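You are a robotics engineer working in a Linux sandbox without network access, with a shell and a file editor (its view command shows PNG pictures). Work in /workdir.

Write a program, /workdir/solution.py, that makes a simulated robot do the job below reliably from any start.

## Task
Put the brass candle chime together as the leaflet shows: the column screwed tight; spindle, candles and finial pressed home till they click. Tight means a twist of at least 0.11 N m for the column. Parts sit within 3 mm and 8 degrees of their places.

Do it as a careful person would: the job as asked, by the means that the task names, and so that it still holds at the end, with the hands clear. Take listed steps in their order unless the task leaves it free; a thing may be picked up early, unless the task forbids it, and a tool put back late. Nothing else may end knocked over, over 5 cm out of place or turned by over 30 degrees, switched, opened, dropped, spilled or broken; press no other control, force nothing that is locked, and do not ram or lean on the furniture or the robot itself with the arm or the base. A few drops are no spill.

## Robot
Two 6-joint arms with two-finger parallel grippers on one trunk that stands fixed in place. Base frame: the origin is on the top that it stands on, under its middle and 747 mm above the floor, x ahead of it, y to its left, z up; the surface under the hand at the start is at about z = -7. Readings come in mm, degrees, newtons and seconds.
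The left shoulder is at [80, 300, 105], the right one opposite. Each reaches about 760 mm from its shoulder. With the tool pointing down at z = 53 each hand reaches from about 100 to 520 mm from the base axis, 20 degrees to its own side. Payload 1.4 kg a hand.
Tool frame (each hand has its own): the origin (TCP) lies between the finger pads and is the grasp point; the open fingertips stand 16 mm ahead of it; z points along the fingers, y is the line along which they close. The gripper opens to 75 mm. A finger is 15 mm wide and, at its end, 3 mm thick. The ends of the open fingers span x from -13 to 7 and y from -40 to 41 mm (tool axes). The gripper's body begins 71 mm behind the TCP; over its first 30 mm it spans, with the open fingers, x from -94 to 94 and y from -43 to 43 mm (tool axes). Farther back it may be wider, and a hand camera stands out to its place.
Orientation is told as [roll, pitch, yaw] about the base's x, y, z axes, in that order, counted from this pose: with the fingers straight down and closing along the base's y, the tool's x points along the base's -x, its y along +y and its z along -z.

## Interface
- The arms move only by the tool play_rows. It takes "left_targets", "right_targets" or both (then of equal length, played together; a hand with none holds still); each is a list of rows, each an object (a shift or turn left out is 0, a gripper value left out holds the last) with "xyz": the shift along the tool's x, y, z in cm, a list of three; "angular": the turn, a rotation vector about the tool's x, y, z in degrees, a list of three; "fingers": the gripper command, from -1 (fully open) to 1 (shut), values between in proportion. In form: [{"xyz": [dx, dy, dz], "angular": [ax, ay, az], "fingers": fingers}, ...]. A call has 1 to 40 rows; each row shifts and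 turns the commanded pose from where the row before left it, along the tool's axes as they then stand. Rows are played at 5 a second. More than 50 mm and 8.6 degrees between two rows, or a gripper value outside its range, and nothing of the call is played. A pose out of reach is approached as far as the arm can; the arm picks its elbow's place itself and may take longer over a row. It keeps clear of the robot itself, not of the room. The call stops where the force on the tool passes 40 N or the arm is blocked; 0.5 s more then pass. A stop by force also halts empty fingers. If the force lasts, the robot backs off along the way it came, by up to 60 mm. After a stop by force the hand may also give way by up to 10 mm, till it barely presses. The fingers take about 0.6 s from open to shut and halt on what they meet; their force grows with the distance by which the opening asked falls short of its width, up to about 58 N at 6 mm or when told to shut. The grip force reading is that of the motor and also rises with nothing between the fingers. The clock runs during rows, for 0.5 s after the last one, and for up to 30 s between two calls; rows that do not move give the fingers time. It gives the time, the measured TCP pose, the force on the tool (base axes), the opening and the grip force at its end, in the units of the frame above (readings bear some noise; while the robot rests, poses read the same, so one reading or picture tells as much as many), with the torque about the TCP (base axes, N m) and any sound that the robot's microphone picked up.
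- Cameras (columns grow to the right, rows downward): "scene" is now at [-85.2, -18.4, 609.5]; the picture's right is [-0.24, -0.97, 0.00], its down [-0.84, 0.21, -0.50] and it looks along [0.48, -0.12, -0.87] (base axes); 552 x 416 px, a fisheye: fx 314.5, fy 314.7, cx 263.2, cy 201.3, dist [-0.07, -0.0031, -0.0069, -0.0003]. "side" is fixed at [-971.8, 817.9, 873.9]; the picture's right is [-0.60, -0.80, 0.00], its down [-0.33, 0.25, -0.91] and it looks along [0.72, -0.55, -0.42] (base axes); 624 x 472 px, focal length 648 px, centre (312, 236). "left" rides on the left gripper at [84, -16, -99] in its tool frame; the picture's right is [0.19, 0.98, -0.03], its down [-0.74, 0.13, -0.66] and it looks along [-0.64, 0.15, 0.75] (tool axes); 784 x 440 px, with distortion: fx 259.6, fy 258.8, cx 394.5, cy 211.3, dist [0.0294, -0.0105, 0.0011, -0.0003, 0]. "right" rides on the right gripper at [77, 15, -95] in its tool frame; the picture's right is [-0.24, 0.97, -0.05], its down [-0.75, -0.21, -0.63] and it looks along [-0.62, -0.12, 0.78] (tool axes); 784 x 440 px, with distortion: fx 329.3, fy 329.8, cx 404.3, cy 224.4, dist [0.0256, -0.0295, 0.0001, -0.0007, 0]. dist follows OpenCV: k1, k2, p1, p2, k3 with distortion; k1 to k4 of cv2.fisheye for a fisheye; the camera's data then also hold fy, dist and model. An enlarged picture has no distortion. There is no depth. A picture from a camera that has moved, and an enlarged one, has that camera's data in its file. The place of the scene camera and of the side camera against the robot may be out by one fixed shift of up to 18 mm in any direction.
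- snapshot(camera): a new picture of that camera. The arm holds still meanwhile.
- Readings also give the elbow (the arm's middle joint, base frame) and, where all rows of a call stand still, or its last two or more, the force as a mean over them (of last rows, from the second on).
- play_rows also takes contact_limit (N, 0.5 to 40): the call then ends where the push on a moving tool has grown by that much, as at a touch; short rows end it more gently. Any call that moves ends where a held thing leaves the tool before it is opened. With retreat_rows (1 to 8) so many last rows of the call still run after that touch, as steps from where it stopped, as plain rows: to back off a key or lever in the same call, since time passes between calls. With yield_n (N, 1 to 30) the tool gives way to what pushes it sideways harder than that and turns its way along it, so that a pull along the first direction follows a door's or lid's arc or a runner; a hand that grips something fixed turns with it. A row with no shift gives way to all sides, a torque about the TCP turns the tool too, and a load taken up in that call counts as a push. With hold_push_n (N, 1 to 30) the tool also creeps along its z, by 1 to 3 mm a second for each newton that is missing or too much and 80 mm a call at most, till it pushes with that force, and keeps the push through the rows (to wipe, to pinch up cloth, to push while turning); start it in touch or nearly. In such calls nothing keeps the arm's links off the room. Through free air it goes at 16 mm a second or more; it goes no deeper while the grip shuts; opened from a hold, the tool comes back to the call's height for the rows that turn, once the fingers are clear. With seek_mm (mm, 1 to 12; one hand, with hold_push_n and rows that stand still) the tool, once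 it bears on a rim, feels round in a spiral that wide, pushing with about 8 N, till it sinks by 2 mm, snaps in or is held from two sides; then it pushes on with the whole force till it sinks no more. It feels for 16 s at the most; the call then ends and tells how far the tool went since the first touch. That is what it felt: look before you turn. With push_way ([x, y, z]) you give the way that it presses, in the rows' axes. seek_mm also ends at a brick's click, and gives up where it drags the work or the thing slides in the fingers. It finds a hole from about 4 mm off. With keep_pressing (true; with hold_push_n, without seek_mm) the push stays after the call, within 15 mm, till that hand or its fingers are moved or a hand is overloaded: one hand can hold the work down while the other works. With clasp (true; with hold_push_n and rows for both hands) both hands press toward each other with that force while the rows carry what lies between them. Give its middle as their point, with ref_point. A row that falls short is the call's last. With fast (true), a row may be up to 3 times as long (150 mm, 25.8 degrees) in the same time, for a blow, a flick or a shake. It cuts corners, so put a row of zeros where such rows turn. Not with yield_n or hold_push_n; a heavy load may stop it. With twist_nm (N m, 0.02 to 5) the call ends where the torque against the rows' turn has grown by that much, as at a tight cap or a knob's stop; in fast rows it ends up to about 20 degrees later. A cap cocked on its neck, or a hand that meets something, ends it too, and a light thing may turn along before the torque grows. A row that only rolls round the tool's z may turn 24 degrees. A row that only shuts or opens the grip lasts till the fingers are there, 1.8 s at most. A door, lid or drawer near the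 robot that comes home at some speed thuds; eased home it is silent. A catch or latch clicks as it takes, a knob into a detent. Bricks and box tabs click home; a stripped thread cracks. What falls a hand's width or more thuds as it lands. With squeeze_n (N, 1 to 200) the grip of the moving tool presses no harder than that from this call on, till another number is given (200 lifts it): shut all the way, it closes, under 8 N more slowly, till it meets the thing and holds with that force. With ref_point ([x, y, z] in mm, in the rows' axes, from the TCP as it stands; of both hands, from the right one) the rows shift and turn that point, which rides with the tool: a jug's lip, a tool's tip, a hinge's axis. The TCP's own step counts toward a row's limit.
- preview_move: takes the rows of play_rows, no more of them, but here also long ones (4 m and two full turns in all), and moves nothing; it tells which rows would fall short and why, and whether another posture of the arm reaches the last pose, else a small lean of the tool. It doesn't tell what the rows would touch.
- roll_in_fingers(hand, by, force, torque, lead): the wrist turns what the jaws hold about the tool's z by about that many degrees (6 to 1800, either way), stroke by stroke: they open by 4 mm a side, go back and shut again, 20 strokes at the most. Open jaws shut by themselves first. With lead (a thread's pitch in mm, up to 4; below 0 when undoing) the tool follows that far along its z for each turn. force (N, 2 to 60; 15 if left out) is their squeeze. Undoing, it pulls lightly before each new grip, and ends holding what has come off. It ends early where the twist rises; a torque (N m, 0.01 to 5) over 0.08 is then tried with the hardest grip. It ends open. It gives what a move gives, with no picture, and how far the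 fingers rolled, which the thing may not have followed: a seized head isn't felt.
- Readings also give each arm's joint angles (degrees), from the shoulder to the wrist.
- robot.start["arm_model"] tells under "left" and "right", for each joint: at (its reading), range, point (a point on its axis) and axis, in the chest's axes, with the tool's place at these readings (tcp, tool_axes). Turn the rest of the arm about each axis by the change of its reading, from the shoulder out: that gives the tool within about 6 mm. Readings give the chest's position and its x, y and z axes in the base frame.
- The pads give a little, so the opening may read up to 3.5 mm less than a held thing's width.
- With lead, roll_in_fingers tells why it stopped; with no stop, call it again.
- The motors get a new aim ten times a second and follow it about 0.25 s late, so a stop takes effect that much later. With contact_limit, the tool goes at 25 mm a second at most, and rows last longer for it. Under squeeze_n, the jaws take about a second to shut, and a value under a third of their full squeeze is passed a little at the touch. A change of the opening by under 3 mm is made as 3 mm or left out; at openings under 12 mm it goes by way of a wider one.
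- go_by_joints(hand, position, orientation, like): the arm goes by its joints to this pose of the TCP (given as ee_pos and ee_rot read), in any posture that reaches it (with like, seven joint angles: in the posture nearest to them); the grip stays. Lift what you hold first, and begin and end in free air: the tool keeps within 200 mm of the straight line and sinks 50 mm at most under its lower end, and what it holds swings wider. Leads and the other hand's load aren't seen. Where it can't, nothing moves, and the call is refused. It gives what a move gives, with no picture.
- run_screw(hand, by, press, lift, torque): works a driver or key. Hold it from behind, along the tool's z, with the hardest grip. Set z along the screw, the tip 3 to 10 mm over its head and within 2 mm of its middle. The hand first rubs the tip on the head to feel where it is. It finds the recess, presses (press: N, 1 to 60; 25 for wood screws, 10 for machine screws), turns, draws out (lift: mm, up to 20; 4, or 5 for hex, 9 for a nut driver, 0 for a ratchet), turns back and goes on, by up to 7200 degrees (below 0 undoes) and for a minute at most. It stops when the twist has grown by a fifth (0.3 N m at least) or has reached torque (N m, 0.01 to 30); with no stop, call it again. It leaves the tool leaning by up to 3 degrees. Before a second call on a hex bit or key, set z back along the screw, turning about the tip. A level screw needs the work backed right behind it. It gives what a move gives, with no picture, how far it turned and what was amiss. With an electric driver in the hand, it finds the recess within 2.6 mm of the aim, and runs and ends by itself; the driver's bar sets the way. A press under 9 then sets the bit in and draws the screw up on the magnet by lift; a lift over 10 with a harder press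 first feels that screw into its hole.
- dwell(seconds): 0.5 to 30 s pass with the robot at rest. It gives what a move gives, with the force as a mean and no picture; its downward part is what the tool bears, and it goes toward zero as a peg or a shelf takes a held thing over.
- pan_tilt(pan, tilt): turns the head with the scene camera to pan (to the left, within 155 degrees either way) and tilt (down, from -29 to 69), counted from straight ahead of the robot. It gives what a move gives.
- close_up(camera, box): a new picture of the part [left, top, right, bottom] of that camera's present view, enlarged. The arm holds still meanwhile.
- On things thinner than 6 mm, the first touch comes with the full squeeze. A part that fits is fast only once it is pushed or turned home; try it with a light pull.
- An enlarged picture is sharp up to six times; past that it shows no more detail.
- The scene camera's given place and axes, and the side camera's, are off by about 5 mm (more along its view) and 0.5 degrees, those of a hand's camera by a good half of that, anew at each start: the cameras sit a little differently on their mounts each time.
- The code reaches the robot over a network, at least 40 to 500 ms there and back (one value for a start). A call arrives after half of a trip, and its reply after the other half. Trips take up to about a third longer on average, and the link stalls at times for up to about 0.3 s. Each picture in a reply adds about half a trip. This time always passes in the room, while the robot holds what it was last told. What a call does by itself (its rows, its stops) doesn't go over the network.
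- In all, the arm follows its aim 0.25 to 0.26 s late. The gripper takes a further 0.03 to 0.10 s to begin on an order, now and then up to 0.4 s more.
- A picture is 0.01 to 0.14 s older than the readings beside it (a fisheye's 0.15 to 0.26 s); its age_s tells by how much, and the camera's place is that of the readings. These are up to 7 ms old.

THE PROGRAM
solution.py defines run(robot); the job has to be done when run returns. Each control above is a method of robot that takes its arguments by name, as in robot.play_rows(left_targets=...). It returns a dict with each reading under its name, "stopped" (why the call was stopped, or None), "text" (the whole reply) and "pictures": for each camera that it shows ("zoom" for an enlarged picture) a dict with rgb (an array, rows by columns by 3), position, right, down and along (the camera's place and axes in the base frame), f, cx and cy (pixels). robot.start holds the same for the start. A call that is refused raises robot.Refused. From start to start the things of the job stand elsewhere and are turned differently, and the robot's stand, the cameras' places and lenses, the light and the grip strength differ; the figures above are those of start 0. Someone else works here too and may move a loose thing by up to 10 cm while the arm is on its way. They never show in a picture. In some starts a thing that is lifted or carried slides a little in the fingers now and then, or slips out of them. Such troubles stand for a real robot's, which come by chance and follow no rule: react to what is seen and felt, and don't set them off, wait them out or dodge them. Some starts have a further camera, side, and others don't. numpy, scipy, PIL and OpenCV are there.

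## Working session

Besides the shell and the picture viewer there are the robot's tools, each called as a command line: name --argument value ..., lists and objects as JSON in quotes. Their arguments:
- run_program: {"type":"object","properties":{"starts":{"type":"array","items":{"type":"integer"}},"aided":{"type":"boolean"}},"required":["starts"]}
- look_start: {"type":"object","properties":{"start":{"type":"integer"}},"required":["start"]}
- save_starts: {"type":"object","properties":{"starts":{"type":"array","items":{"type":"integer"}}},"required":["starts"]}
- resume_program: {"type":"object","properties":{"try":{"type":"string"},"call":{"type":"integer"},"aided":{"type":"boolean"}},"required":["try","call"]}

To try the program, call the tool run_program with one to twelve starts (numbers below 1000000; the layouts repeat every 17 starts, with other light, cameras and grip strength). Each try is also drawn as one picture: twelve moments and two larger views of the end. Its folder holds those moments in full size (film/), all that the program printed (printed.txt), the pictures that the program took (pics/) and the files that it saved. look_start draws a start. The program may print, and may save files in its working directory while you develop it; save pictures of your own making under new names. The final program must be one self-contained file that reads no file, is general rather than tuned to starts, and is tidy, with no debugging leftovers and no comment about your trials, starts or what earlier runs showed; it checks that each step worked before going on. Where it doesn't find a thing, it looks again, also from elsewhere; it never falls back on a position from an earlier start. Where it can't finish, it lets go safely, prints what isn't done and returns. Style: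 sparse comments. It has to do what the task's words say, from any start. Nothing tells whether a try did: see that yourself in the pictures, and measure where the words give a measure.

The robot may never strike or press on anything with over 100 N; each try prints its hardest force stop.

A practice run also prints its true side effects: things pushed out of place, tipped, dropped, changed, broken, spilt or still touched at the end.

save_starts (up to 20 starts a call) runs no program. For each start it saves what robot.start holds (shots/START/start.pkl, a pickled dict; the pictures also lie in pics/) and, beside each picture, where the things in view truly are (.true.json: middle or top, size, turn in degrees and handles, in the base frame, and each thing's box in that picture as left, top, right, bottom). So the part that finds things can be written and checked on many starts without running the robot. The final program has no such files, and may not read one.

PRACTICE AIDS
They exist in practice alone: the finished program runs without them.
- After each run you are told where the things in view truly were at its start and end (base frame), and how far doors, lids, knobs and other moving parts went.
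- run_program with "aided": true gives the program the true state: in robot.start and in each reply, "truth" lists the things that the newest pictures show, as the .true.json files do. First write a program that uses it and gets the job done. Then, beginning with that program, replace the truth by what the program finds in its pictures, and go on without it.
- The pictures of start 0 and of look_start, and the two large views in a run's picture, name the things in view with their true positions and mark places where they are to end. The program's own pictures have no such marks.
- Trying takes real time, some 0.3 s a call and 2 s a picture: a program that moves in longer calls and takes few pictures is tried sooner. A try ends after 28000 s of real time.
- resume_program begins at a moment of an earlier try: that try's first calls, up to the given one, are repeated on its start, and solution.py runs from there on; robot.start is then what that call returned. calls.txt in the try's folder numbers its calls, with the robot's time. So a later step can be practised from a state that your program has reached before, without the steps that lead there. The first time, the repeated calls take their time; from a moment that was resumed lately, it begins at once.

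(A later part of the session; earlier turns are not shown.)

```bash
cd /workdir && cat src/i_cell.py
```

```text
from h_find import *  # DEV
import dev  # DEV


# ---------------------------------------------------------------- the workplace: looking and moving about

class Cell:
    def __init__(self, robot):
        self.link, self.belief, self.rng = Link(robot), Belief(), np.random.default_rng(1)
        self.arms = self.link.arms = [Arm(self.link, self.belief, side) for side in ('left', 'right')]
        self.bodies = [Body(self.belief, kind) for kind in (
            BASE, LEAFLET, PARTS_BOARD, CANDLE_BOARD,
            FAN, CAROUSEL, COLUMN, *[CANDLE] * 4, FINIAL, BELL, BELL, SPINDLE)]
        self.base, self.boards = self.bodies[0], self.bodies[2:4]
        self.base.put(pose(p=(300, 0, -7)), spread(100, 0))
        self.clutter = np.zeros((0, 3))
        self.link.call('pan_tilt', pan=0, tilt=55)
        picture = self.link.call('snapshot', camera='scene')['pictures']['scene']
        self.head = Camera(self.belief, 'scene', picture, camera_pose(picture), spread(10, 0.6))

    def all(self, kind):
        return [b for b in self.bodies if b.kind is kind]

    def loose(self, kind):
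        return [b for b in self.all(kind) if not b.fitted]

    def open_seats(self):
        """The empty seats of the first step of the leaflet that has any."""
        taken = [b.seat for b in self.base.riders]
        return next(filter(None, ([seat for seat in seats if seat not in taken] for seats in STEPS)), [])

    def mates_of(self, seat):
        return [self.base] + [b for b in self.base.riders if b.seat.place == seat.place]

    def attach(self, body, seat, T):
        body.put(T, spread((0.3, 0.3, 1.5), (0.5, 0.5, 5)), self.base)
        body.seat = seat
        self.base.riders.append(body)

    def height(self, body):
        return apply(inv(self.base.pose()), body.point(0))[2]

    def hangs_home(self, body):
        return body.seat.finish == 'hang' and self.height(body) < body.seat.home + 2.5

    def other(self, arm):
        return self.arms[arm is self.arms[0]]

    def table(self):
        return self.base.point(0)[2]

    def floor(self, points, margin=2):
        """The height of the table, board or base under each point."""
        height = np.zeros(len(points))
        for b in self.boards:
            if b.known:
                height[(abs(apply(inv(b.pose()), points)[:, :2]) < b.shape.cage[-1, :2] + margin).all(1)] = BOARD_Z
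        height[norm(points[:, :2] - self.base.point(0)[:2], axis=1) < (78 + margin) * self.base.known] = PLATE_Z
        return self.table() + height

    def ground(self, body, camera):
        """One camera tells distance poorly: slides the body along the line of sight till it rests on something."""
        skin, ray = body.skin(), body.middle() - camera.pose()[:3, 3]
        gap = 0 if body.kind.flat or body.perched else (skin[:, 2] - self.floor(skin, -2)).min()
        body.estimate.value = shifted(body.estimate.value, ray * np.clip(gap / max(-ray[2], 1), -0.025, 0.025))

    def solids(self, but=(), arms=None):
        found = [(b.shape, b.pose()) for b in self.bodies if b.known and b not in but]
        return found + [s for arm in (self.arms if arms is None else arms) for s in arm.solids()] + [(FIXED, pose())]

    def doubt(self, body, other, point=None):
        """Covariance of the body's shift (of its middle, or at the point) and turn against the other."""
        basis = twist_basis(np.eye(3), body.middle() if point is None else point)
        J = np.linalg.solve(basis, body.twist() - other.twist())
        return J @ self.belief.cov @ J.T

    def go(self, arm, q):
        way = Space(self, arm).route(arm.angles(), q)
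        if way is None:
            arm.failed.append(np.nan_to_num(q))
            raise Setback(f'no clear way for the {arm.side} arm')
        arm.take_route(way)

    def park(self, arm):
        if not arm.is_parked():
            self.go(arm, arm.parked)

    def rise(self):
        for arm in self.arms:
            T = arm.pose()
            way = arm.solve(np.array([T, nudged(T, np.r_[0, 0, 50, 0, -14 * RAD, 0])]))
            arm.take_route([*way, HOME, arm.parked])

    def viewpoints(self, arm, middle, near, far, low, high, count=8000):
        """Random postures whose camera sees the middle past the fingers, with the ways from it to the camera."""
        def draw(a, b):
            return self.rng.uniform(a, b, count)
        outward = spin(2, draw(0, 360)) @ spin(1, 90 - draw(low, high))
        eyes = outward @ spin(0, 180) @ spin(2, draw(0, 360)) @ spin(1, draw(-30, 30)) @ spin(0, draw(-22, -4))
        eyes[:, :3, 3] = middle + outward[:, :3, 2] * draw(near, far)[:, None]
        q = arm.solve(eyes @ inv(arm.camera.local()))
        good = (arm.slack(q) > 5) & (abs(q[:, 4]) < 65)
        return q[good], eyes[good, :3, 3] - middle

    def high_viewpoints(self, arm, *where):
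        postures = self.viewpoints(arm, *where, 16000)[0]
        return postures[arm.tool_at(postures)[:, 2, 3] > self.table() + 160]

    def sees(self, arm, q, points, but=()):
        """The share of the points that the arm's camera would see from the posture q."""
        frames = chain(arm.mount, q)
        eye = frames[-1] @ arm.camera.local()
        shown = arm.camera.lens.shows(apply(inv(eye), points), 12)
        return (shown & unhidden(points, eye[:3, 3], self.solids(but, [self.other(arm)]) + arm.solids(frames))).mean()

    def go_to_best(self, arm, postures, costs, test, **allowed):
        """Takes a cheap posture that is clear, passes the test and can be got to."""
        space, failures = Space(self, arm, **allowed), 0
        ranks = np.unique((np.linspace(0, 1, 400, endpoint=False) ** 2 * len(costs)).astype(int))[:len(costs)]
        for q in postures[np.argsort(costs)[ranks]]:
            if failures < 3 and space.clearance(q) > 22 and test(q):
                if way := space.route(arm.angles(), q):
                    arm.take_route(way)
                    return True
                failures += 1
        return False

    def trace(self, view, body, T):
        solids = [] if body.kind is OPEN_JAWS else self.solids([body, *body.riders])
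        trace = Trace(view, body, T, solids)
        return trace if len(trace) >= 20 else None

    def look(self, camera, body, *others):
        points = np.vstack([b.skin() for b in (body, *others)])
        return self.link.view(camera, points, 6 + 2 * math.sqrt(self.doubt(body, camera).diagonal()[:3].max()))

    def sight(self, body, *views, least=0.55, widest=9):
        """Fits a body whose place is roughly known. True if it is there, False if not, None if it is out of sight."""
        T = expected = body.pose()
        least *= 1 if body.carrier else body.kind.contrast
        traces = [t for t in (self.trace(view, body, T) for view in views if view) if t and t.share > 0.1]
        if not traces:
            return None
        doubt = self.doubt(body, traces[-1].view.camera) + np.diag(spread(0.7, 0.3) ** 2)
        saved, best, clear = self.belief.save(), (least, None), max(t.share for t in traces) > 0.55
        for widen in (1, 3, 9):
            if widen <= widest and best[0] < least + 0.05:
                T = search(traces, T, widen * doubt, self.rng, 1000 * widen)[0]
                traces = [self.trace(t.view, body, T) or t for t in traces]
                # An unlikely miss loosens the belief rather than bending it, and has to fit the better.
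                miss = apply(T, body.shape.middle) - apply(expected, body.shape.middle)
                surprise = ramp(math.sqrt(miss @ np.linalg.solve(doubt[:3, :3], miss)), 2.5, 6)
                if not body.fitted:
                    body.estimate.loosen(surprise * body.freedom(max(4, norm(miss))))
                for arm in filter(None, (t.view.camera.carrier for t in traces)):
                    arm.play.loosen(2 * surprise * Arm.PLAY)
                fit(self.belief, traces, {body: T})
                dev.show(traces, 'sight', miss, np.sqrt(doubt.diagonal()[:3]), surprise)  # DEV
                supports = [t.support for t in traces]
                merit = min(np.mean(supports), min(supports) + 0.2) - 0.12 * surprise
                if merit > best[0]:
                    best = merit, self.belief.save()
                self.belief.restore(saved)
        if best[1]:
            self.belief.restore(best[1])
            return True
        return False if clear else None

    def candidates(self, body, view, tilts, anywhere=False, hints=()):
        """Scored poses of the body in this view, best first."""
        eye, table, solids = view.camera.pose()[:3, 3], self.table(), self.solids([body])
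        cover = self.solids([b for b in self.bodies if anywhere and b.kind is not body.kind
                             or b.kind.colour != body.kind.colour and b.kind is not LEAFLET])

        def covered(points):
            return ~unhidden(eye + (points - eye) * (table - eye[2]) / (points[:, 2:] - eye[2]), eye, cover)

        poses = [*hints, *likely_poses(view, body, table, tilts, covered)]
        if body.kind is SPINDLE:
            # It can stand only in its holder on the board.
            poses = [T for T in poses if T[2, 2] < 0.7 or self.floor(T[None, :3, 3])[0] > table]
            poses += [self.boards[0].pose() @ pose(p=(*p, BOARD_Z)) for p in SPINDLE_HOLDERS if self.boards[0].known]
        return sorted((polished(view, body, T, solids, self.rng) for T in poses), key=lambda pair: -pair[0])

    def has_twin(self, body, T):
        """Whether a like part is known to be where the body would be at T."""
        return any(b.known and norm(b.middle() - apply(T, b.shape.middle)) < 12 for b in self.all(body.kind))

    def identify(self, body, view, hint, anywhere=False):
        """Finds the body afresh in a close view, however it lies there."""
        saved, body.found = self.belief.save(), False
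        best, rests = (0, saved), []
        for score, T in self.candidates(body, view, body.kind.rests, anywhere, [hint]):
            rests.append(body.kind.rest_near(T))
            trace = score > 0.25 and rests.count(rests[-1]) < 3 and self.trace(view, body, T)
            if trace and not self.has_twin(body, T):
                self.set_down(body, T)
                fit(self.belief, [trace], {body: T})
                self.ground(body, view.camera)
                merit = min((score + trace.support) / 2, trace.support + 0.04,
                            trace.all_round() + (0.3 if body.kind.flat else 0.12))
                if merit * body.kind.odds(T) > max(best[0] + 0.01, 0.4):  # DEV
                    dev.show([trace], 'identify', score, trace.all_round(), trace.likeness(body.pose()), dev.off(body))  # DEV
                plausible = merit > 0.55 and trace.likeness(body.pose()) > 0.1 and trace.share > 0.45
                if plausible and merit * body.kind.odds(T) > best[0]:
                    best = merit * body.kind.odds(T), self.belief.save()
                self.belief.restore(saved)
        self.belief.restore(best[1])
        body.found = best[1] is not saved
        return body.found

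    def set_down(self, body, T):
        """Believes the body to rest at about T."""
        body.perched = False
        if body is self.base:
            body.estimate.value = T @ pose(p=body.pivot + (0, 0, self.table() - T[2, 3]))
            body.estimate.value[:3, :3] = frame(UP, T[:3, 0])
            body.estimate.loosen(body.freedom(40), keep=(0, 0, 1, 1, 1, 0))
            return
        if body.kind.lean(T) <= 1:
            T = pose(frame(UP * T[2, 2], T[:3, 0]), apply(T, body.pivot)) @ pose(p=-body.pivot)
        body.put(T, spread(40, (body.kind.lean(T), body.kind.lean(T), 20)))
        gap = body.point(0)[2] - self.table()
        if not body.kind.flat:
            gap = body.skin()[:, 2].min() - self.floor(body.middle()[None])[0]
        J = np.linalg.solve(twist_basis(np.eye(3), body.middle()), body.twist() - self.base.twist())
        self.belief.observe(J[2:3], [-gap], 0.3 if body.kind.flat else 4)

    def views_round(self, spot):
        """What the head and both hands see of the space over the spot."""
        marks = spot + np.vstack([ring(125, 0, 12), ring(60, 190, 6)])
        for arm in self.arms:
            self.park(arm)
        views = [self.link.view(self.head, marks, 10)]
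        for arm in self.arms:
            postures = self.high_viewpoints(arm, spot + 60 * UP, 260, 400, self.rng.uniform(35, 55), 70)
            eyes = (arm.tool_at(postures) @ arm.camera.local())[:, :3, 3]
            costs = arm.awkward(postures) - 4 * unit(eyes - spot) @ heading(-arm.inward * self.rng.uniform(50, 110))
            if self.go_to_best(arm, postures, costs, lambda q: self.sees(arm, q, marks, self.bodies) > 0.85):
                views.append(self.link.view(arm.camera, marks, 10))
        return list(filter(None, views))

    def traces_in(self, views, body, T, most=260):
        """The head's views were taken with the arms out of its way."""
        return [t for view in views if len(t := Trace(view, body, T, self.solids(
            [body, *body.riders], self.arms * bool(view.camera.carrier)), most)) > 12]

    def fallen_candidates(self, body, spot, views, hints):
        """The likeliest poses round the spot, at any angle, in which the body rests on something."""
        def gaps(points):
            return np.minimum(points[:, 2] - self.floor(points, -4), props.query(points, distance_upper_bound=70)[0])

        def polish(T, *scales):
            for scale in scales:
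                if len(seen := self.traces_in(views, body, T)) < 2 or self.has_twin(body, T):
                    return 0, T
                T, score = search(seen, T, np.diag(spread(4 * scale, 7 * scale) ** 2), self.rng, 600)
            score *= 0.6 + 0.4 * sum(t.share for t in seen) / len(views)
            score *= min(0.5 + np.mean([t.colouring(T) for t in seen]), 1)
            return score * ramp(abs(gaps(apply(T, body.shape.skin)).min()), 25, 5), T

        others = [b for b in self.bodies if b.known]
        props = cKDTree(np.vstack([b.skin() for b in others] + [self.clutter]))
        views = [view.without([t for b in others for t in self.traces_in([view], b, b.pose(), 5000)]) for view in views]
        scored = [polish(T, 1, 0.4) for T in hints + fallen_poses(views, body, spot, gaps)]
        scored = [polish(T, 0.5, 0.15) for T in distinct(body.kind, scored, 8)]
        dev.log('fallen scores', [s for s, _ in scored])  # DEV
        return distinct(body.kind, [pair for pair in scored if pair[0] > 0.25], 4)

    def find_fallen(self, body, spot, views):
        """Looks for a part that has fallen against or onto other things, or into its seat."""
        dev.scene(self, views, body, spot)  # DEV
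        near = [b for b in self.bodies if b.known and norm(b.middle() - spot) < 130 + b.shape.radius]
        for view in views:
            self.check(view, near)
            self.find_missing(view, near)
        seats = {seat: self.base.pose() @ seat.pose() for seat in self.open_seats() if seat.kind is body.kind}
        hints = [T @ spin(2, roll) for T in seats.values() for roll in range(0, body.kind.period or 1, 15)]
        reverse = raised(spin(0, 180), 2 * body.shape.skin[:, 2].mean())
        best, body.perched = (0.49 * body.kind.contrast, saved := self.belief.save()), True
        for guess in self.fallen_candidates(body, spot, views, hints):
            close = [v for view in views if (v := self.link.view(view.camera, apply(guess, body.shape.skin), 16))]
            for T in (guess, guess @ reverse):
                for scale in (1.5, 0.5, 0.15)[T is guess:]:
                    if seen := [t for view in close if (t := self.trace(view, body, T))]:
                        T = search(seen, T, np.diag(spread(4 * scale, 5 * scale) ** 2), self.rng)[0]
                if len(seen) > 1:
                    body.put(T, spread(5, 8))
                    fit(self.belief, seen, {body: T})
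                    merit = sum(len(t) * (2 * t.support + t.all_round()) / 3 for t in seen) / (sum(map(len, seen)) + 15)
                    dev.show(seen, 'fallen', merit, dev.off(body))  # DEV
                    if merit > best[0] + 0.02:
                        best = merit, self.belief.save()
                    self.belief.restore(saved)
            if best[0] > 0.68:
                break
        self.belief.restore(best[1])
        body.found = body.perched = best[1] is not saved
        for seat, home in seats.items() if body.found else ():
            x, y, z = apply(inv(home), body.middle()) - body.shape.middle
            if math.hypot(x, y) < 4 and angle(body.axis(), UP) < 7 and seat.home + z < seat.meet - 4:
                self.attach(body, seat, realigned(body.pose(), raised(home, z)))

    def find_missing(self, view, bodies, anywhere=False):
        for body in bodies:
            tried = []
            tilts = body.kind.rests[:None if view.camera.carrier or anywhere or body.middle().any() else 1]
            for score, T in [] if body.known or body.fitted else self.candidates(body, view, tilts, anywhere):
                middle = apply(T, body.shape.middle)
                if score > 0.33 and len(tried) < 3 and all(norm(middle - p) > 0.5 * body.shape.radius for p in tried):
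                    tried.append(middle)
                    dev.log('candidate', body.kind.name, score, middle)  # DEV
                    close = view if body.kind.shape.radius > 140 else self.link.view(
                        view.camera, apply(T, body.shape.skin), 14)
                    if close and self.identify(body, close, T, anywhere):
                        break

    def check(self, view, bodies):
        """Forgets those of the bodies that the view shows to be gone; True if there are none."""
        gone = False
        for body in [b for b in bodies if view and b.known and not b.carrier]:
            saved = self.belief.save()
            if self.sight(body, view, widest=1) is False:
                body.found = self.sight(body, self.look(view.camera, body)) is not False
                gone |= not body.found
            elif view.camera is self.head:
                self.belief.restore(saved)
            self.ground(body, view.camera)
        return not gone

    def panorama(self):
        """One sharp picture of the whole table, joined from the head's enlarged ones."""
        f, (left, top, right, bottom) = 800, (-1.02, -0.6, 1.02, 0.44)
        centre = -f * np.array([left, top])
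        rgb = np.zeros((round(f * (bottom - top)), round(f * (right - left)), 3), np.uint8)
        for xs, ys in [((-0.6, 0.6), (top, 0))] + [((x - 0.34, x + 0.34), (-0.24, 0.42)) for x in (-0.66, 0.66, 0)]:
            uv = self.head.lens.pixels(box(np.linspace(*xs, 5), np.linspace(*ys, 5), [1]))
            tile = self.link.enlarge(self.head, np.clip([uv.min(0), uv.max(0)], 0, self.head.lens.size - 1).ravel())
            warp = np.column_stack([np.eye(2) * f / tile.f, centre - tile.centre * f / tile.f])
            cv2.warpAffine(tile.rgb, warp, rgb.shape[1::-1], rgb, cv2.INTER_CUBIC, cv2.BORDER_TRANSPARENT)
        return View(self.head, rgb, f, centre)

    def wide_views(self):
        """The head's view, then the hands' views of one part of the table after another."""
        for arm in self.arms:
            self.park(arm)
        yield (view := self.panorama())
        grid = table_grid(30, self.table() + 15).reshape(-1, 3)
        grid = grid[(grid[:, 0] > 20) & (grid[:, 0] < 580) & (abs(grid[:, 1]) < 640)]
        unseen = np.ones(len(grid))
        while True:
            eye = view.camera.pose()[:3, 3]
            unseen[view.inside(view.project(grid), 20) & unhidden(grid, eye, self.solids(self.all(LEAFLET)))] *= 0.1
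            missing = next(b for b in self.bodies if not b.known)
            board = self.boards[missing.kind in (CANDLE, BELL)]
            clue = missing.middle() if missing.middle().any() else board.middle()
            weights = unseen * np.exp(-norm(grid - clue, axis=1) / 200)
            spot = max(grid[::3], key=lambda p: weights[norm(grid - p, axis=1) < 140].sum())
            unseen[norm(grid - spot, axis=1) < 140] *= 0.4
            arm = self.arms[int(spot[1] < 0)]
            postures, marks = self.high_viewpoints(arm, spot, 300, 420, 50, 90), spot + ring(110, 0, 16)
            self.park(self.other(arm))
            costs = travel(postures, arm.angles()) + 200 * arm.awkward(postures)
            dev.log('sweep', missing.kind.name, spot)  # DEV
            if any(self.go_to_best(arm, postures, costs, lambda q: self.sees(arm, q, marks, self.bodies) > share)
                   for share in (0.9, 0.6)):
                yield (view := self.link.view(arm.camera, marks, 90))

    def survey(self, *needed):
        """Brings the map of the table up to date."""
        def search_round(spot, within):
            for body in needed:
                if not body.known and not body.kind.flat and norm((body.middle() - spot)[:2]) < within:
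                    self.find_fallen(body, spot, self.views_round(spot))

        patches = []
        search_round(self.base.point(0), 115 * self.base.known)
        for count, view in enumerate(self.wide_views()):
            self.check(view, self.bodies)
            self.find_missing(view, self.bodies, anywhere=count > 2)
            grid = table_grid(12, self.table() + 20)
            cloth = np.nan_to_num(view.colour_at('brass', grid) + view.colour_at('red', grid)) > 0.5
            patches.append((grid[ndimage.binary_opening(cloth, np.ones((4, 4)))], view.camera.pose()[:3, 3]))
            if all(b.known for b in (self.bodies if count < 6 else needed)) or count == 14:
                break
        for b in [b for b in needed if not b.known and b.middle().any()] + [self.base]:
            search_round(np.r_[b.middle()[:2], self.table()], 300)
        if not all(b.known for b in needed):
            raise Setback('not found: ' + ', '.join(b.kind.name for b in needed if not b.known))
        if all(b.known for b in self.bodies):
            parts = cKDTree(np.vstack([b.skin() for b in self.bodies]))
            cloth = np.vstack([points[unhidden(points, eye, self.solids(arms=()))] for points, eye in patches])
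            self.clutter = np.vstack([self.clutter, cloth[parts.query(cloth)[0] > 35] + 15 * UP])
        holders = [b.point(0) + HOLDER.skin for b in self.bodies if b.known and b.in_holder(b.pose())]
        self.clutter = thinned(np.vstack([self.clutter, *holders]), 5)

    def calibrate(self, arm):
        """Learns the arm's errors by looking at the base from postures that differ widely."""
        postures, place = self.high_viewpoints(arm, self.base.point(25), 190, 400, 28, 85), self.base.skin()
        marks, visited, sightings, prior = place[::25], [], [], self.belief.save()
        while len(sightings) < 7 and len(visited) < len(sightings) + 2:
            costs = 0.05 * travel(postures, arm.angles()) + 40 * arm.awkward(postures)
            if visited:
                costs -= norm((postures[:, None] - visited) * (1.5, 1, 1, 1, 1, 0.7), axis=2).min(1)
            if not self.go_to_best(arm, postures, costs, lambda q: self.sees(arm, q, marks, [self.base]) > 0.8):
                break
            visited.append(arm.angles())
            for body in [self.base] if sightings else [arm.jaws, self.base]:
                if self.sight(body, view := self.look(arm.camera, body), least=0.6, widest=3):
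                    sightings.append((arm.reported, body, view))
        self.park(arm)
        learnt, now = self.belief.save(), arm.reported
        self.belief.restore(prior)
        self.check(self.look(self.head, self.base), [self.base])
        if not self.base.known or abs(self.base.skin() - place).max() > 2.5 or len(sightings) < 5:
            raise Setback(f'the {arm.side} camera could not be tied to the base')
        # A second pass starts near the answer, where the filter's linear model holds.
        self.belief.restore((learnt[0], prior[1]))
        for reported, body, view in sightings:
            arm.stands_at(reported)
            self.sight(body, view, least=0.6, widest=3)
        arm.stands_at(now)
        arm.calibrated = True
```

```bash
cd /workdir && cat src/j_plan.py src/c_parts.py
```

```text
from i_cell import *  # DEV


# ---------------------------------------------------------------- choosing grasps

SPINS = spin(2, np.arange(0, 360, 12))
SLANTS = [0] + [way * a for a in (12, 24, 36, 46, 54, 62, 72, 82, 90, 100, 112, 124, 140, 165) for way in (1, -1)]
PAD_SPOTS = [(0, 0, 5), (0, 0, 9), (0, 0, 11), (0, 0, 13), (3, 0, 13)]
HOVER, LIFT, SPARE, SNUG, HARDEST = 55, 35, 16, 9, 32
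NO_PLAN = math.inf, None, None
UNSURE = 100                # the cost of a move after which a part still cannot be fitted at once


@dataclass
class Grasp:
    arm: Arm
    hold: np.ndarray        # the tool's pose in the part's frame
    part: np.ndarray        # that frame, as it stood when the grasp was chosen
    band: Band
    spare: float = SPARE    # how much wider than the part the fingers open
    slant: float = 0        # between the fingers and the part's axis
    cost: float = 0
    lift: tuple = (0, 0, LIFT)
    deeper: float = 0       # how far the fingers feel their way on before they shut

    def tool(self, body):
        return (body.pose() if body.kind is CAROUSEL else realigned(self.part, body.pose())) @ self.hold


def present_grasp(arm):
    return Grasp(arm, inv(arm.held.local()), arm.held.pose(), Band(0, 0, arm.opening))


def holds_for(band, slant):
    """The tool's poses at the band, from the deepest grip to one with the very corners of the pads."""
    room = band.height - band.lowest - 5.5 * abs(math.sin(slant * RAD))
    least = 15.5 - room / math.cos(slant * RAD) if abs(slant) < 50 else 0
    spots = np.unique(np.maximum(PAD_SPOTS, least * UP), axis=0)
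    return np.array([raised(spin(1, 180 - slant), band.height) @ pose(p=-spot) for spot in spots])


def lifts(space, body, T):
    """Straight shifts that free the body: upward or, from among other parts, those on which it rubs least."""
    skin, found = apply(T, body.shape.skin), []
    if body.fitted or norm((skin - space.cell.base.middle())[:, :2], axis=1).min() > 75:
        return [LIFT * UP]
    for way in unit(np.vstack([UP, *(ring(1, z, 12) for z in (3, 1.2, 0.5, 0.15))])):
        cost = -3 * way[2]
        for far in range(5, 160, 5):
            rooms = space.tree.query(skin + far * way, distance_upper_bound=12)[0]
            cost += 0.2 + (rooms < 3).sum()
            if far >= LIFT and rooms.min() > 10:
                break
        found.append((cost, far * way))
    found.sort(key=lambda pair: pair[0])
    return [shift for cost, shift in found[:4] if cost < 1.5 * found[0][0] + 5]


def grasps(cell, body, T, anyhow=False):
    """For each arm, band and slant, the best way to take the body from the pose T."""
    spins = pose(T[:3, :3].T @ frame(T[:3, 2], UP)) @ (SPINS if T[2, 2] > 0.8 else spin(2, np.arange(0, 360, 4)))
    spaces = [Space(cell, arm, body, alone=True) for arm in cell.arms]
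    shifts = lifts(spaces[0], body, T)
    for slant, band, space in itertools.product(SLANTS, body.kind.bands + body.kind.handles * anyhow, spaces):
        space.load, space.target, best = None, apply(T, body.shape.skin), None
        holds = (pose(p=(*band.place, 0)) @ spins @ holds_for(band, slant)[:, None]).reshape(-1, 4, 4)
        tools = T @ holds
        extra = 0.7 * (np.arange(len(holds)) // len(spins)) + 8 * abs(tools[:, 2, 1])
        for (rank, lift), spare in itertools.product(enumerate(shifts), (SPARE, SNUG)):
            out = [pose(p=p) @ tools for p in np.linspace(lift, 0, round(norm(lift) / 25), endpoint=False)]
            space.opening = band.width + spare
            cost, k = space.cheapest(np.stack([tools, backed(tools, 20), backed(tools, HOVER), *out], 1),
                                     extra + rank + 3 * (spare == SNUG), best.cost if best else math.inf)
            if k is not None:
                best = Grasp(space.arm, holds[k], T, band, spare, slant, cost, lift)
        if best:
            yield best


def turning_grasp(cell, body, drop):
    """The grasp from which a hand can go farthest clockwise round the standing body, and how far that is."""
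    parts, found = (body.pose() @ SPINS)[::-1], []
    spaces = [Space(cell, arm, body, alone=True) for arm in cell.arms]
    for slant, band, space in itertools.product((0, 6, -6, 14, -14, 24, -24), body.kind.bands, spaces):
        space.opening, hold = band.width + SPARE, holds_for(band, slant)[0]
        q = space.arm.solve(np.stack([raised(parts @ hold, h) for h in (-drop, 2)], 1))
        fine = [space.arm.slack(pair).min() > 3 and space.clearance(pair[0], 2) > 12 for pair in q]
        for k, part in enumerate(parts):
            count = (fine[k:] + fine[:k] + [False]).index(False)
            if count > 2 and space.arm.slack(space.arm.solve(backed(part @ hold, HOVER))) > 1:
                cost = abs(slant) + 15 * space.arm.awkward(np.roll(q, -k, 0)[:count]).max() - 12 * count
                found.append((Grasp(space.arm, hold, part, band, cost=cost), 12 * (count - 1)))
    return min(found, key=lambda pair: pair[0].cost, default=(None, 0))


def placing(space, body, local, width, goal, seat=None, bound=math.inf):
    """The cost of lowering a body held at local to the goal, and the goal turned to suit that; None if none does."""
    space.opening, space.load, space.target = width + SNUG, apply(local, body.shape.skin), None
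    goals, rise = goal @ SPINS, seat.meet - seat.home + 20 if seat else LIFT
    if not seat:
        # Fingers that reach past the part leave it a little over the table; a plan keeps a margin for that.
        goals = np.vstack([raised(goals, h) for h in range(0, 1 + 4 * bool(body.carrier) + 8 * body.perched, 4)])
    tools = goals @ inv(local)
    extra = 8 * abs(tools[:, 2, 1]) + goals[:, 2, 3] - goal[2, 3]
    if seat and seat.finish == 'press':
        q = space.arm.solve(tools)
        give = torques_from(q, HARDEST, local[:3, 3]) / STIFFNESS
        extra += 12 * ramp(space.arm.slack(q - give), 2, -6) + np.nan_to_num(norm(give, axis=1)) / 15
    cost, k = space.cheapest(np.stack([tools, raised(tools, rise / 2), raised(tools, rise)], 1), extra, bound)
    return cost, None if k is None else goals[k]


def best_transfer(cell, body, T, options, goals, seat=None):
    """The cheapest of these grasps that can bring the body from T to one of the goals: cost, grasp, goal's index."""
    mates = cell.mates_of(seat) if seat else ()
    best, spaces = NO_PLAN, {arm: Space(cell, arm, body, mates, alone=True) for arm in cell.arms}
    for grasp in options:
        start = grasp.cost + (grasp.slant / 35) ** 2
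        if start - grasp.cost > best[0]:
            break
        local = inv(grasp.part @ grasp.hold) @ T
        for k, goal in enumerate(goals):
            cost, goal = placing(spaces[grasp.arm], body, local, grasp.band.width, goal, seat, best[0] - start)
            if goal is not None:
                best = start + cost, grasp, k
    return best


def to_seat(cell, body, T, seats, options=None):
    goals = [cell.base.pose() @ seat.pose() for seat in seats]
    return best_transfer(cell, body, T, options or grasps(cell, body, T), goals, seats[0])


@contextmanager
def foreseen(cell, body):
    """Pretends that the steps before the body's are done, and gives its seats."""
    saved, count = cell.belief.save(), len(cell.base.riders)
    try:
        while (seats := cell.open_seats())[0].kind is not body.kind:
            cell.attach(cell.loose(seats[0].kind)[0], seats[0], cell.base.pose() @ seats[0].pose())
        yield seats
    finally:
        while len(cell.base.riders) > count:
            cell.base.riders.pop().carrier = None
        cell.belief.restore(saved)


def free_spots(cell, body):
    """Level places with room round them, the roomiest and nearest to the base first."""
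    grid = table_grid(20, cell.table() + 20).reshape(-1, 3)
    grid = grid[(grid[:, 0] > 140) & (grid[:, 0] < 480) & (abs(grid[:, 1]) < 520)]
    things = [b.skin() for b in cell.bodies if b.known and b is not body] + [GUARDED.skin, FIXED.skin, cell.clutter]
    room = cKDTree(np.vstack(things)[:, :2]).query(grid[:, :2])[0]
    grid[:, 2] = cell.floor(grid)
    cramped = ramp(norm(abs(grid[:, :2]) - SHOULDER, axis=1), 220, 100)
    costs = 0.12 * abs(norm(grid - cell.base.middle(), axis=1) - 220) - np.minimum(room, 80) + 40 * cramped
    needed, spots = max(body.shape.cage[-1, 0] + 18, 0.8 * body.shape.radius), []
    for k in np.argsort(costs):
        if room[k] > needed and all(norm(grid[k] - p) > 70 for p in spots):
            spots.append(grid[k])
    return spots[:12]


def resting_poses(cell, body, tilt, arms):
    """Ways to put the body down at that tilt, the most promising first: on its side, with its top toward an arm."""
    rolls = [spin(1, tilt) @ spin(2, roll) @ pose(p=-body.shape.middle) for roll in (0, body.kind.period / 2)]
    height, k = min((-apply(T, body.shape.skin)[:, 2].min(), k) for k, T in enumerate(rolls))
    ranked = []
    for rank, spot in enumerate(free_spots(cell, body)):
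        for arm, turn in itertools.product(arms, range(-135, 181, 45)) if tilt else [(arms[0], 0)]:
            T = pose(frame(UP, arm.mount[:3, 3] - spot), spot + height * UP) @ spin(2, turn) @ rolls[k]
            ranked.append((rank + abs(turn) / 20, T))
    return [T for _, T in sorted(ranked, key=lambda pair: pair[0])[:80]]


def to_spot(cell, body, options):
    """The cost, grasp and pose for putting the body where it is easier to fit from; upright if that can be done."""
    arms, found = [arm for arm in cell.arms if any(grasp.arm is arm for grasp in options)], [NO_PLAN]
    tilts = sorted({body.kind.rocks, *body.kind.rests} - {180}, reverse=bool(body.kind.slimness > 3))
    anyhow = [angle(body.local()[:3, 2], -UP)] if body.carrier else []
    for tilt in tilts + anyhow if arms else []:
        if tilt not in tilts and len(found) > 1:
            break
        for goal in resting_poses(cell, body, tilt, arms):
            cost, grasp, _ = best_transfer(cell, body, body.pose(), options, [goal])
            if grasp:
                settled = goal if tilt > body.kind.rocks else pose(p=(*goal[:2, 3], *cell.floor(goal[None, :3, 3])))
                with foreseen(cell, body) as seats:
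                    then = to_seat(cell, body, settled, seats)[0]
                found.append((cost + min(then, UNSURE + len(found)), grasp, goal))
            if sum(plan[0] < UNSURE for plan in found) == 4 or len(found) > 16:
                break
        if any(plan[0] < UNSURE for plan in found):
            break
    return min(found, key=lambda plan: plan[0])


def pinch(cell, body):
    """A grasp on any bit of a part that has no proper one, to draw it toward open space; None if there is none."""
    leans = [pose(), *(spin(2, turn) @ spin(1, tilt) for tilt in (18, 36) for turn in range(0, 360, 45))]
    turns, best = (np.array(leans)[:, None] @ spin(1, 180) @ SPINS).reshape(-1, 4, 4), None
    spaces, spots = [Space(cell, arm, body, alone=True) for arm in cell.arms], np.array(free_spots(cell, body))

    def hindrance(shift):
        room = min(spaces[0].load_clearance(body.skin() + share * shift) - 12 * share for share in (0.2, 0.4, 0.7, 1))
        return norm(spots - body.middle() - shift, axis=1).min() - 8 * room

    shifts = lifts(spaces[0], body, body.pose())[:2] + sorted(ring(60, 12, 16), key=hindrance)[:3]
    skin, extra = body.shape.skin, 8 * abs(turns[:, 2, 1]) + 20 * abs(turns[:, :3, 1] @ body.axis())
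    for deeper, space, share, shift in itertools.product((0, 4, 7), spaces, (0.5, 0.3, 0.7, 0.1, 0.85), shifts):
        height = share * skin[:, 2].max()
        band = Band(height, 0, 2 * norm(skin[abs(skin[:, 2] - height) < 5, :2], axis=1).max())
        space.opening = min(band.width + SPARE, FULL_OPENING)
        tools = backed(pose(p=body.point(height)) @ turns, 13 + deeper)
        paths = np.stack([tools, backed(tools, 20), backed(tools, HOVER), pose(p=shift) @ tools], 1)
        cost, k = space.cheapest(paths, extra + 10 * abs(share - 0.5) + 2 * deeper, best.cost if best else math.inf)
        if k is not None:
            best = Grasp(space.arm, inv(body.pose()) @ tools[k], body.pose(), band, SPARE, 0, cost, shift, deeper)
    return best
from b_shape import *  # DEV


# ---------------------------------------------------------------- the kit

POSTS = [(54.1, 0), (-54.1, 0)]
CUPS = [(x, y) for x in (44.1, -44.1) for y in (44.1, -44.1)]
PLATE_Z, STUD_Z, CUP_Z, SHOULDER_Z, PIN_Z = 12, 26, 27.6, 85, 100
STRIKERS = [(15, 26), (-30, 0), (15, -26)]
BOARD_Z, SPINDLE_HOLDERS = 8, [(-81, 75), (81, -75)]
TIGHT_TWIST = 0.11


def turned(*profile):
    return [(0, 0, profile)]


def around(corners, count):
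    return [np.array(corners) @ rot(UP * 2 * math.pi * k / count).T for k in range(count)]


def board(x, y, pins=()):
    return Shape([(*p, [(4, BOARD_Z), (2.5, BOARD_Z), (2.5, 17), (0, 17)]) for p in pins],
                 wires=[box((x, -x), (y, -y), [BOARD_Z])[[0, 1, 3, 2, 0]]], step=4)


@dataclass
class Band:
    """A place to grip: its height, the lowest height for the fingertips, its width and where its axis stands."""
    height: float
    lowest: float
    width: float
    place: tuple = (0, 0)

    @property
    def middle(self):
        return *self.place, self.height


@dataclass(eq=False)
class Kind:
    """A sort of thing; heights count along its axis from its lower end."""
    name: str
    colour: str
    shape: Shape
    period: float = 0       # turn about the axis after which it looks the same; 0 if round
    rests: tuple = (0,)     # tilts in which it may lie, the likeliest first
    rocks: float = 0        # tilt from which it surely rights itself
    mouth: float = 0        # height at which it meets its mate
    bands: tuple = ()       # where to grip it for fitting
    handles: tuple = ()     # where else to grip it for moving
    weight: float = 0.2     # newtons

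    @property
    def flat(self):
        return self.shape.radius > 90

    @property
    def contrast(self):
        """Steel mirrors its surroundings, so less of its outline shows."""
        return 0.82 if self.colour == 'grey' and not self.flat else 1

    @property
    def slimness(self):
        width, _, height = np.ptp(self.shape.cage, axis=0)
        return height / width

    def lean(self, T):
        """By about how many degrees the edge of a board may tip it; what stands tall would fall over."""
        return 0.01 if self.flat else 1 if self.slimness * abs(T[2, 2]) > 3 else 260 / self.shape.radius

    def rest_near(self, T):
        return min(self.rests, key=lambda rest: abs(rest - angle(T[:3, 2], UP)))

    def odds(self, T):
        return 1 if self.rest_near(T) == self.rests[0] else 0.85

    def attitudes(self, tilt):
        step = np.clip(420 / self.shape.radius, 2.5, 15)
        yaws = np.arange(0, 360 if tilt % 180 else self.period or 1, step)
        rolls = {0, self.period / 2} if tilt % 180 else {0}
        return [spin(2, yaw) @ spin(1, tilt) @ spin(2, roll) @ pose(p=-self.shape.middle)
                for yaw in yaws for roll in rolls]


BASE = Kind('base', 'brass', Shape(
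    turned((0, 0), (82, 0), (82, 7.4), (78.8, 10.4), (0, PLATE_Z))
    + turned((4, PLATE_Z), (2.9, PLATE_Z), (2.9, 24.5), (1.8, STUD_Z), (0, STUD_Z))
    + [(*p, [(9, 11.6), (6.8, 11.6), (3.9, 19.6), (3.9, SHOULDER_Z), (1.9, SHOULDER_Z), (1.9, 97.4), (0.85, PIN_Z),
             (0, PIN_Z)]) for p in POSTS]
    + [(*p, [(13, 11.3), (16, 12.3), (9.3, 12.5), (9.3, CUP_Z), (6.15, CUP_Z), (6.15, PLATE_Z)]) for p in CUPS],
    step=2), period=180)
COLUMN = Kind('column', 'brass', Shape(turned(
    (3.3, 3), (3.3, 0), (11.95, 0), (11.95, 15.6), (10.8, 15.6), (5.8, 24.3), (7.85, 35.4), (6, 45.6), (10.5, 52),
    (12.3, 52), (12.3, 67), (7.45, 67), (7.45, 85), (2.7, 85), (2.7, 82))),
    rests=(89, 0, 180), bands=(Band(77, 69.5, 15), Band(59.5, 30, 24.6)), handles=(Band(8, 1, 24),), weight=2.1)
SPINDLE = Kind('spindle', 'grey', Shape(turned(
    (0, 0), (1.1, 0), (2.5, 3), (2.5, 18), (7, 18), (7, 31), (6.3, 31.8), (2.5, 31.8), (2.5, 111), (1.1, 114),
    (0, 114))),
    rests=(0, 93), bands=(Band(27, 20.5, 14),), handles=(Band(48, 35, 5), Band(9, 1, 5)))
BELL = Kind('bell', 'grey', Shape(turned(
    (0, 0), (19, 0), (17.6, 7.6), (14.1, 12.1), (10.1, 15.2), (5.9, 16.9), (5.9, 30), (2.3, 30), (2.3, 27)), step=1),
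    rests=(0, 115, 180), mouth=14, bands=(Band(25.5, 19.5, 12),), handles=(Band(3, -20, 37.5),), rocks=32)
CANDLE = Kind('candle', 'red', Shape(turned(
    (0, 0), (4.9, 0), (5.9, 2.6), (5.9, 77.8), (1.95, 85), (0.6, 85), (0.6, 90.8), (0, 90.8))),
    rests=(0, 90), bands=(Band(65, 42, 12),), handles=(Band(40, 20, 12), Band(12, 1, 12)))
CAROUSEL = Kind('carousel', 'brass', Shape(
    turned((3.1, 39), (3.1, 36.2), (36, 36.2), (36, 37), (6, 37), (6, 80), (3.1, 80), (3.1, 77))
    + [(*p, [(0, 0), (2.4, 0), (2.4, 5.7), (1, 8), (1, 36)]) for p in STRIKERS],
    around([(29.2, y, z) for y, z in ((-8.5, 37), (8.5, 37), (12.3, 41.6), (-0.8, 61.3), (-12.3, 41.6))], 3)),
    period=120, rests=(0, 123, 62), mouth=36, bands=(Band(70, 55, 12), Band(65, 55, 12)),
    handles=tuple(Band(4, -20, 4.8, p) for p in STRIKERS), weight=0.6)
FAN = Kind('fan wheel', 'brass', Shape(
    turned((2.8, 3), (2.8, 0), (8, 0), (8, 24), (2.8, 24), (2.8, 21)),
    around(np.array([(8, -2.6, 0), (56.7, -17.2, 0), (60.9, -15.9, 0), (65.7, -2, 0), (65.7, 2, 0), (60.9, 15.9, 0),
                     (56.7, 17.2, 0), (8, 2.6, 0)]) @ rot(X * 19.8 * RAD).T + 7.5 * UP, 8), step=2),
    period=45, rests=(0, 180), rocks=62, bands=(Band(19.5, 13.5, 16),), handles=(Band(2.5, -20, 16),))
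FINIAL = Kind('finial', 'brass', Shape(turned(
    (2.8, 3), (2.8, 0), (8, 0), (8, 12), (5, 12), (9.4, 17.2), (9.3, 22.7), (6.4, 25.8), (2.9, 29), (1, 36),
    (0, 36)), step=1), rests=(85, 0), bands=(Band(19, 5, 18.8),), handles=(Band(6, 1, 16),))
CANDLE_BOARD = Kind('candle board', 'wood', board(90, 110), period=180)
PARTS_BOARD = Kind('parts board', 'wood', board(130, 120, [(-80, 0), (80, 0)]), period=180)
HOLDER = Shape(turned((13, 0), (13, 16), (7, 16)), step=3)
LEAFLET = Kind('leaflet', 'grey', Shape(
    plates=[[(0, -210, 5), (0, 210, 5), (150, 210, 265), (150, -210, 265)]], step=8), period=360)


@dataclass(eq=False)
class Seat:
    """A part's place on the base; heights are those of its lower end."""
    kind: Kind
    place: tuple
    meet: float             # where it first touches its mate
    home: float
    finish: str

    def pose(self, height=None):
        return pose(p=(*self.place, self.home if height is None else height))


STEPS = [[Seat(COLUMN, (0, 0), STUD_Z, PLATE_Z, 'screw')],
         [Seat(SPINDLE, (0, 0), 97, 79, 'press')],
         [Seat(BELL, p, 86, 71, 'hang') for p in POSTS],
         [Seat(CANDLE, p, CUP_Z, PLATE_Z, 'press') for p in CUPS],
         [Seat(CAROUSEL, (0, 0), 157, 75, 'hang')],
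         [Seat(FAN, (0, 0), 193, 155, 'hang')],
         [Seat(FINIAL, (0, 0), 193, 181.3, 'press')]]


# ---------------------------------------------------------------- the robot's build

JOINTS = [((0, 0, 0), 2), ((20, 0, 0), 1), ((0, 0, 264), 1), ((245, 0, 60), 1), ((74, 0, 0), 2), ((0, 0, 0), 0)]
FLANGE = pose(rot(Y * math.pi / 2), (166.3, 0, -44))
MASSES = np.array([0, 1.47, 0.98, 0.47, 0.4, 0.6])
MASS_CENTRES = np.array([(0, 0, 0), (0, 0, 132), (122, 0, 54), (60, 0, 55), (35, 0, 0), (90, 0, -8)])
STIFFNESS = np.array([80, 80, 80, 10, 10, 10]) * RAD     # N m for each degree that a joint lags
FULL_OPENING = 75
SHOULDER, REACH = (80, 300), 590


def drum(a, b, radius):
    rim = ring(radius * 1.05, 0, 8) @ frame(np.subtract(b, a)).T
    return np.vstack([rim + a, rim + b])


LINK_BLOCKS = [
    [drum((0, 0, -105), (0, 0, 0), 42), drum((20, -42, 0), (20, 42, 0), 36)],
    [box((-28, 28), (-36, 36), (0, 264)), drum((0, -42, 264), (0, 42, 264), 36)],
    [drum((0, 0, 0), (60, 0, 55), 38), box((50, 245), (-32, 32), (35, 85)), drum((245, -36, 60), (245, 36, 60), 32)],
    [box((0, 45), (-38, 38), (-20, 85)), drum((72, 0, 35), (72, 0, 100), 32)],
    [drum((-32, 0, 0), (78, 0, 0), 30)]]
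FINGER_BLOCKS = [
    np.array([(x, y, z) for z, back, thick in section for x in (back, 5.5) for y in (0, thick)], float)
    for section in ([(16, -9, 2.5), (-14, -37, 7.5)], [(-14, -37, 7.5), (-42, -66, 19)],
                    [(-42, -66, 19), (-58, -98, 25), (-71, -98, 25)])]
JAW_EDGE = np.array([(-15.5, 0, 3.5), (-5.3, 0, 15.2), (5.5, 0, 15.3), (5.5, 3.1, 15.6), (5.5, 6.1, -4)])
OPEN_JAWS = Kind('jaws', 'black', Shape(
    wires=[(JAW_EDGE + FULL_OPENING / 2 * Y) * (1, way, 1) for way in (1, -1)], step=0.8))
PALM_BLOCK = box((-98, 7), (-48, 48), (-92, -66))
TRUNK_BLOCKS = [drum((0, 0, -10), (0, 0, 55), 54), drum((0, 0, 50), (-70, 0, 330), 34)]
FIXED = Shape(blocks=TRUNK_BLOCKS + [box((18, 102), (180 * way, 402 * way), (-10, 2)) for way in (1, -1)])
GUARDED = Shape(blocks=TRUNK_BLOCKS + [     # what the robot keeps its hands out of, going by their readings
    np.vstack([ring(r, z, 10) + (68, way * y, 0) for y in (232, 362)
               for r, z in ((50, -10), (55, 25), (44, 52), (18, 72))]) for way in (1, -1)])
```

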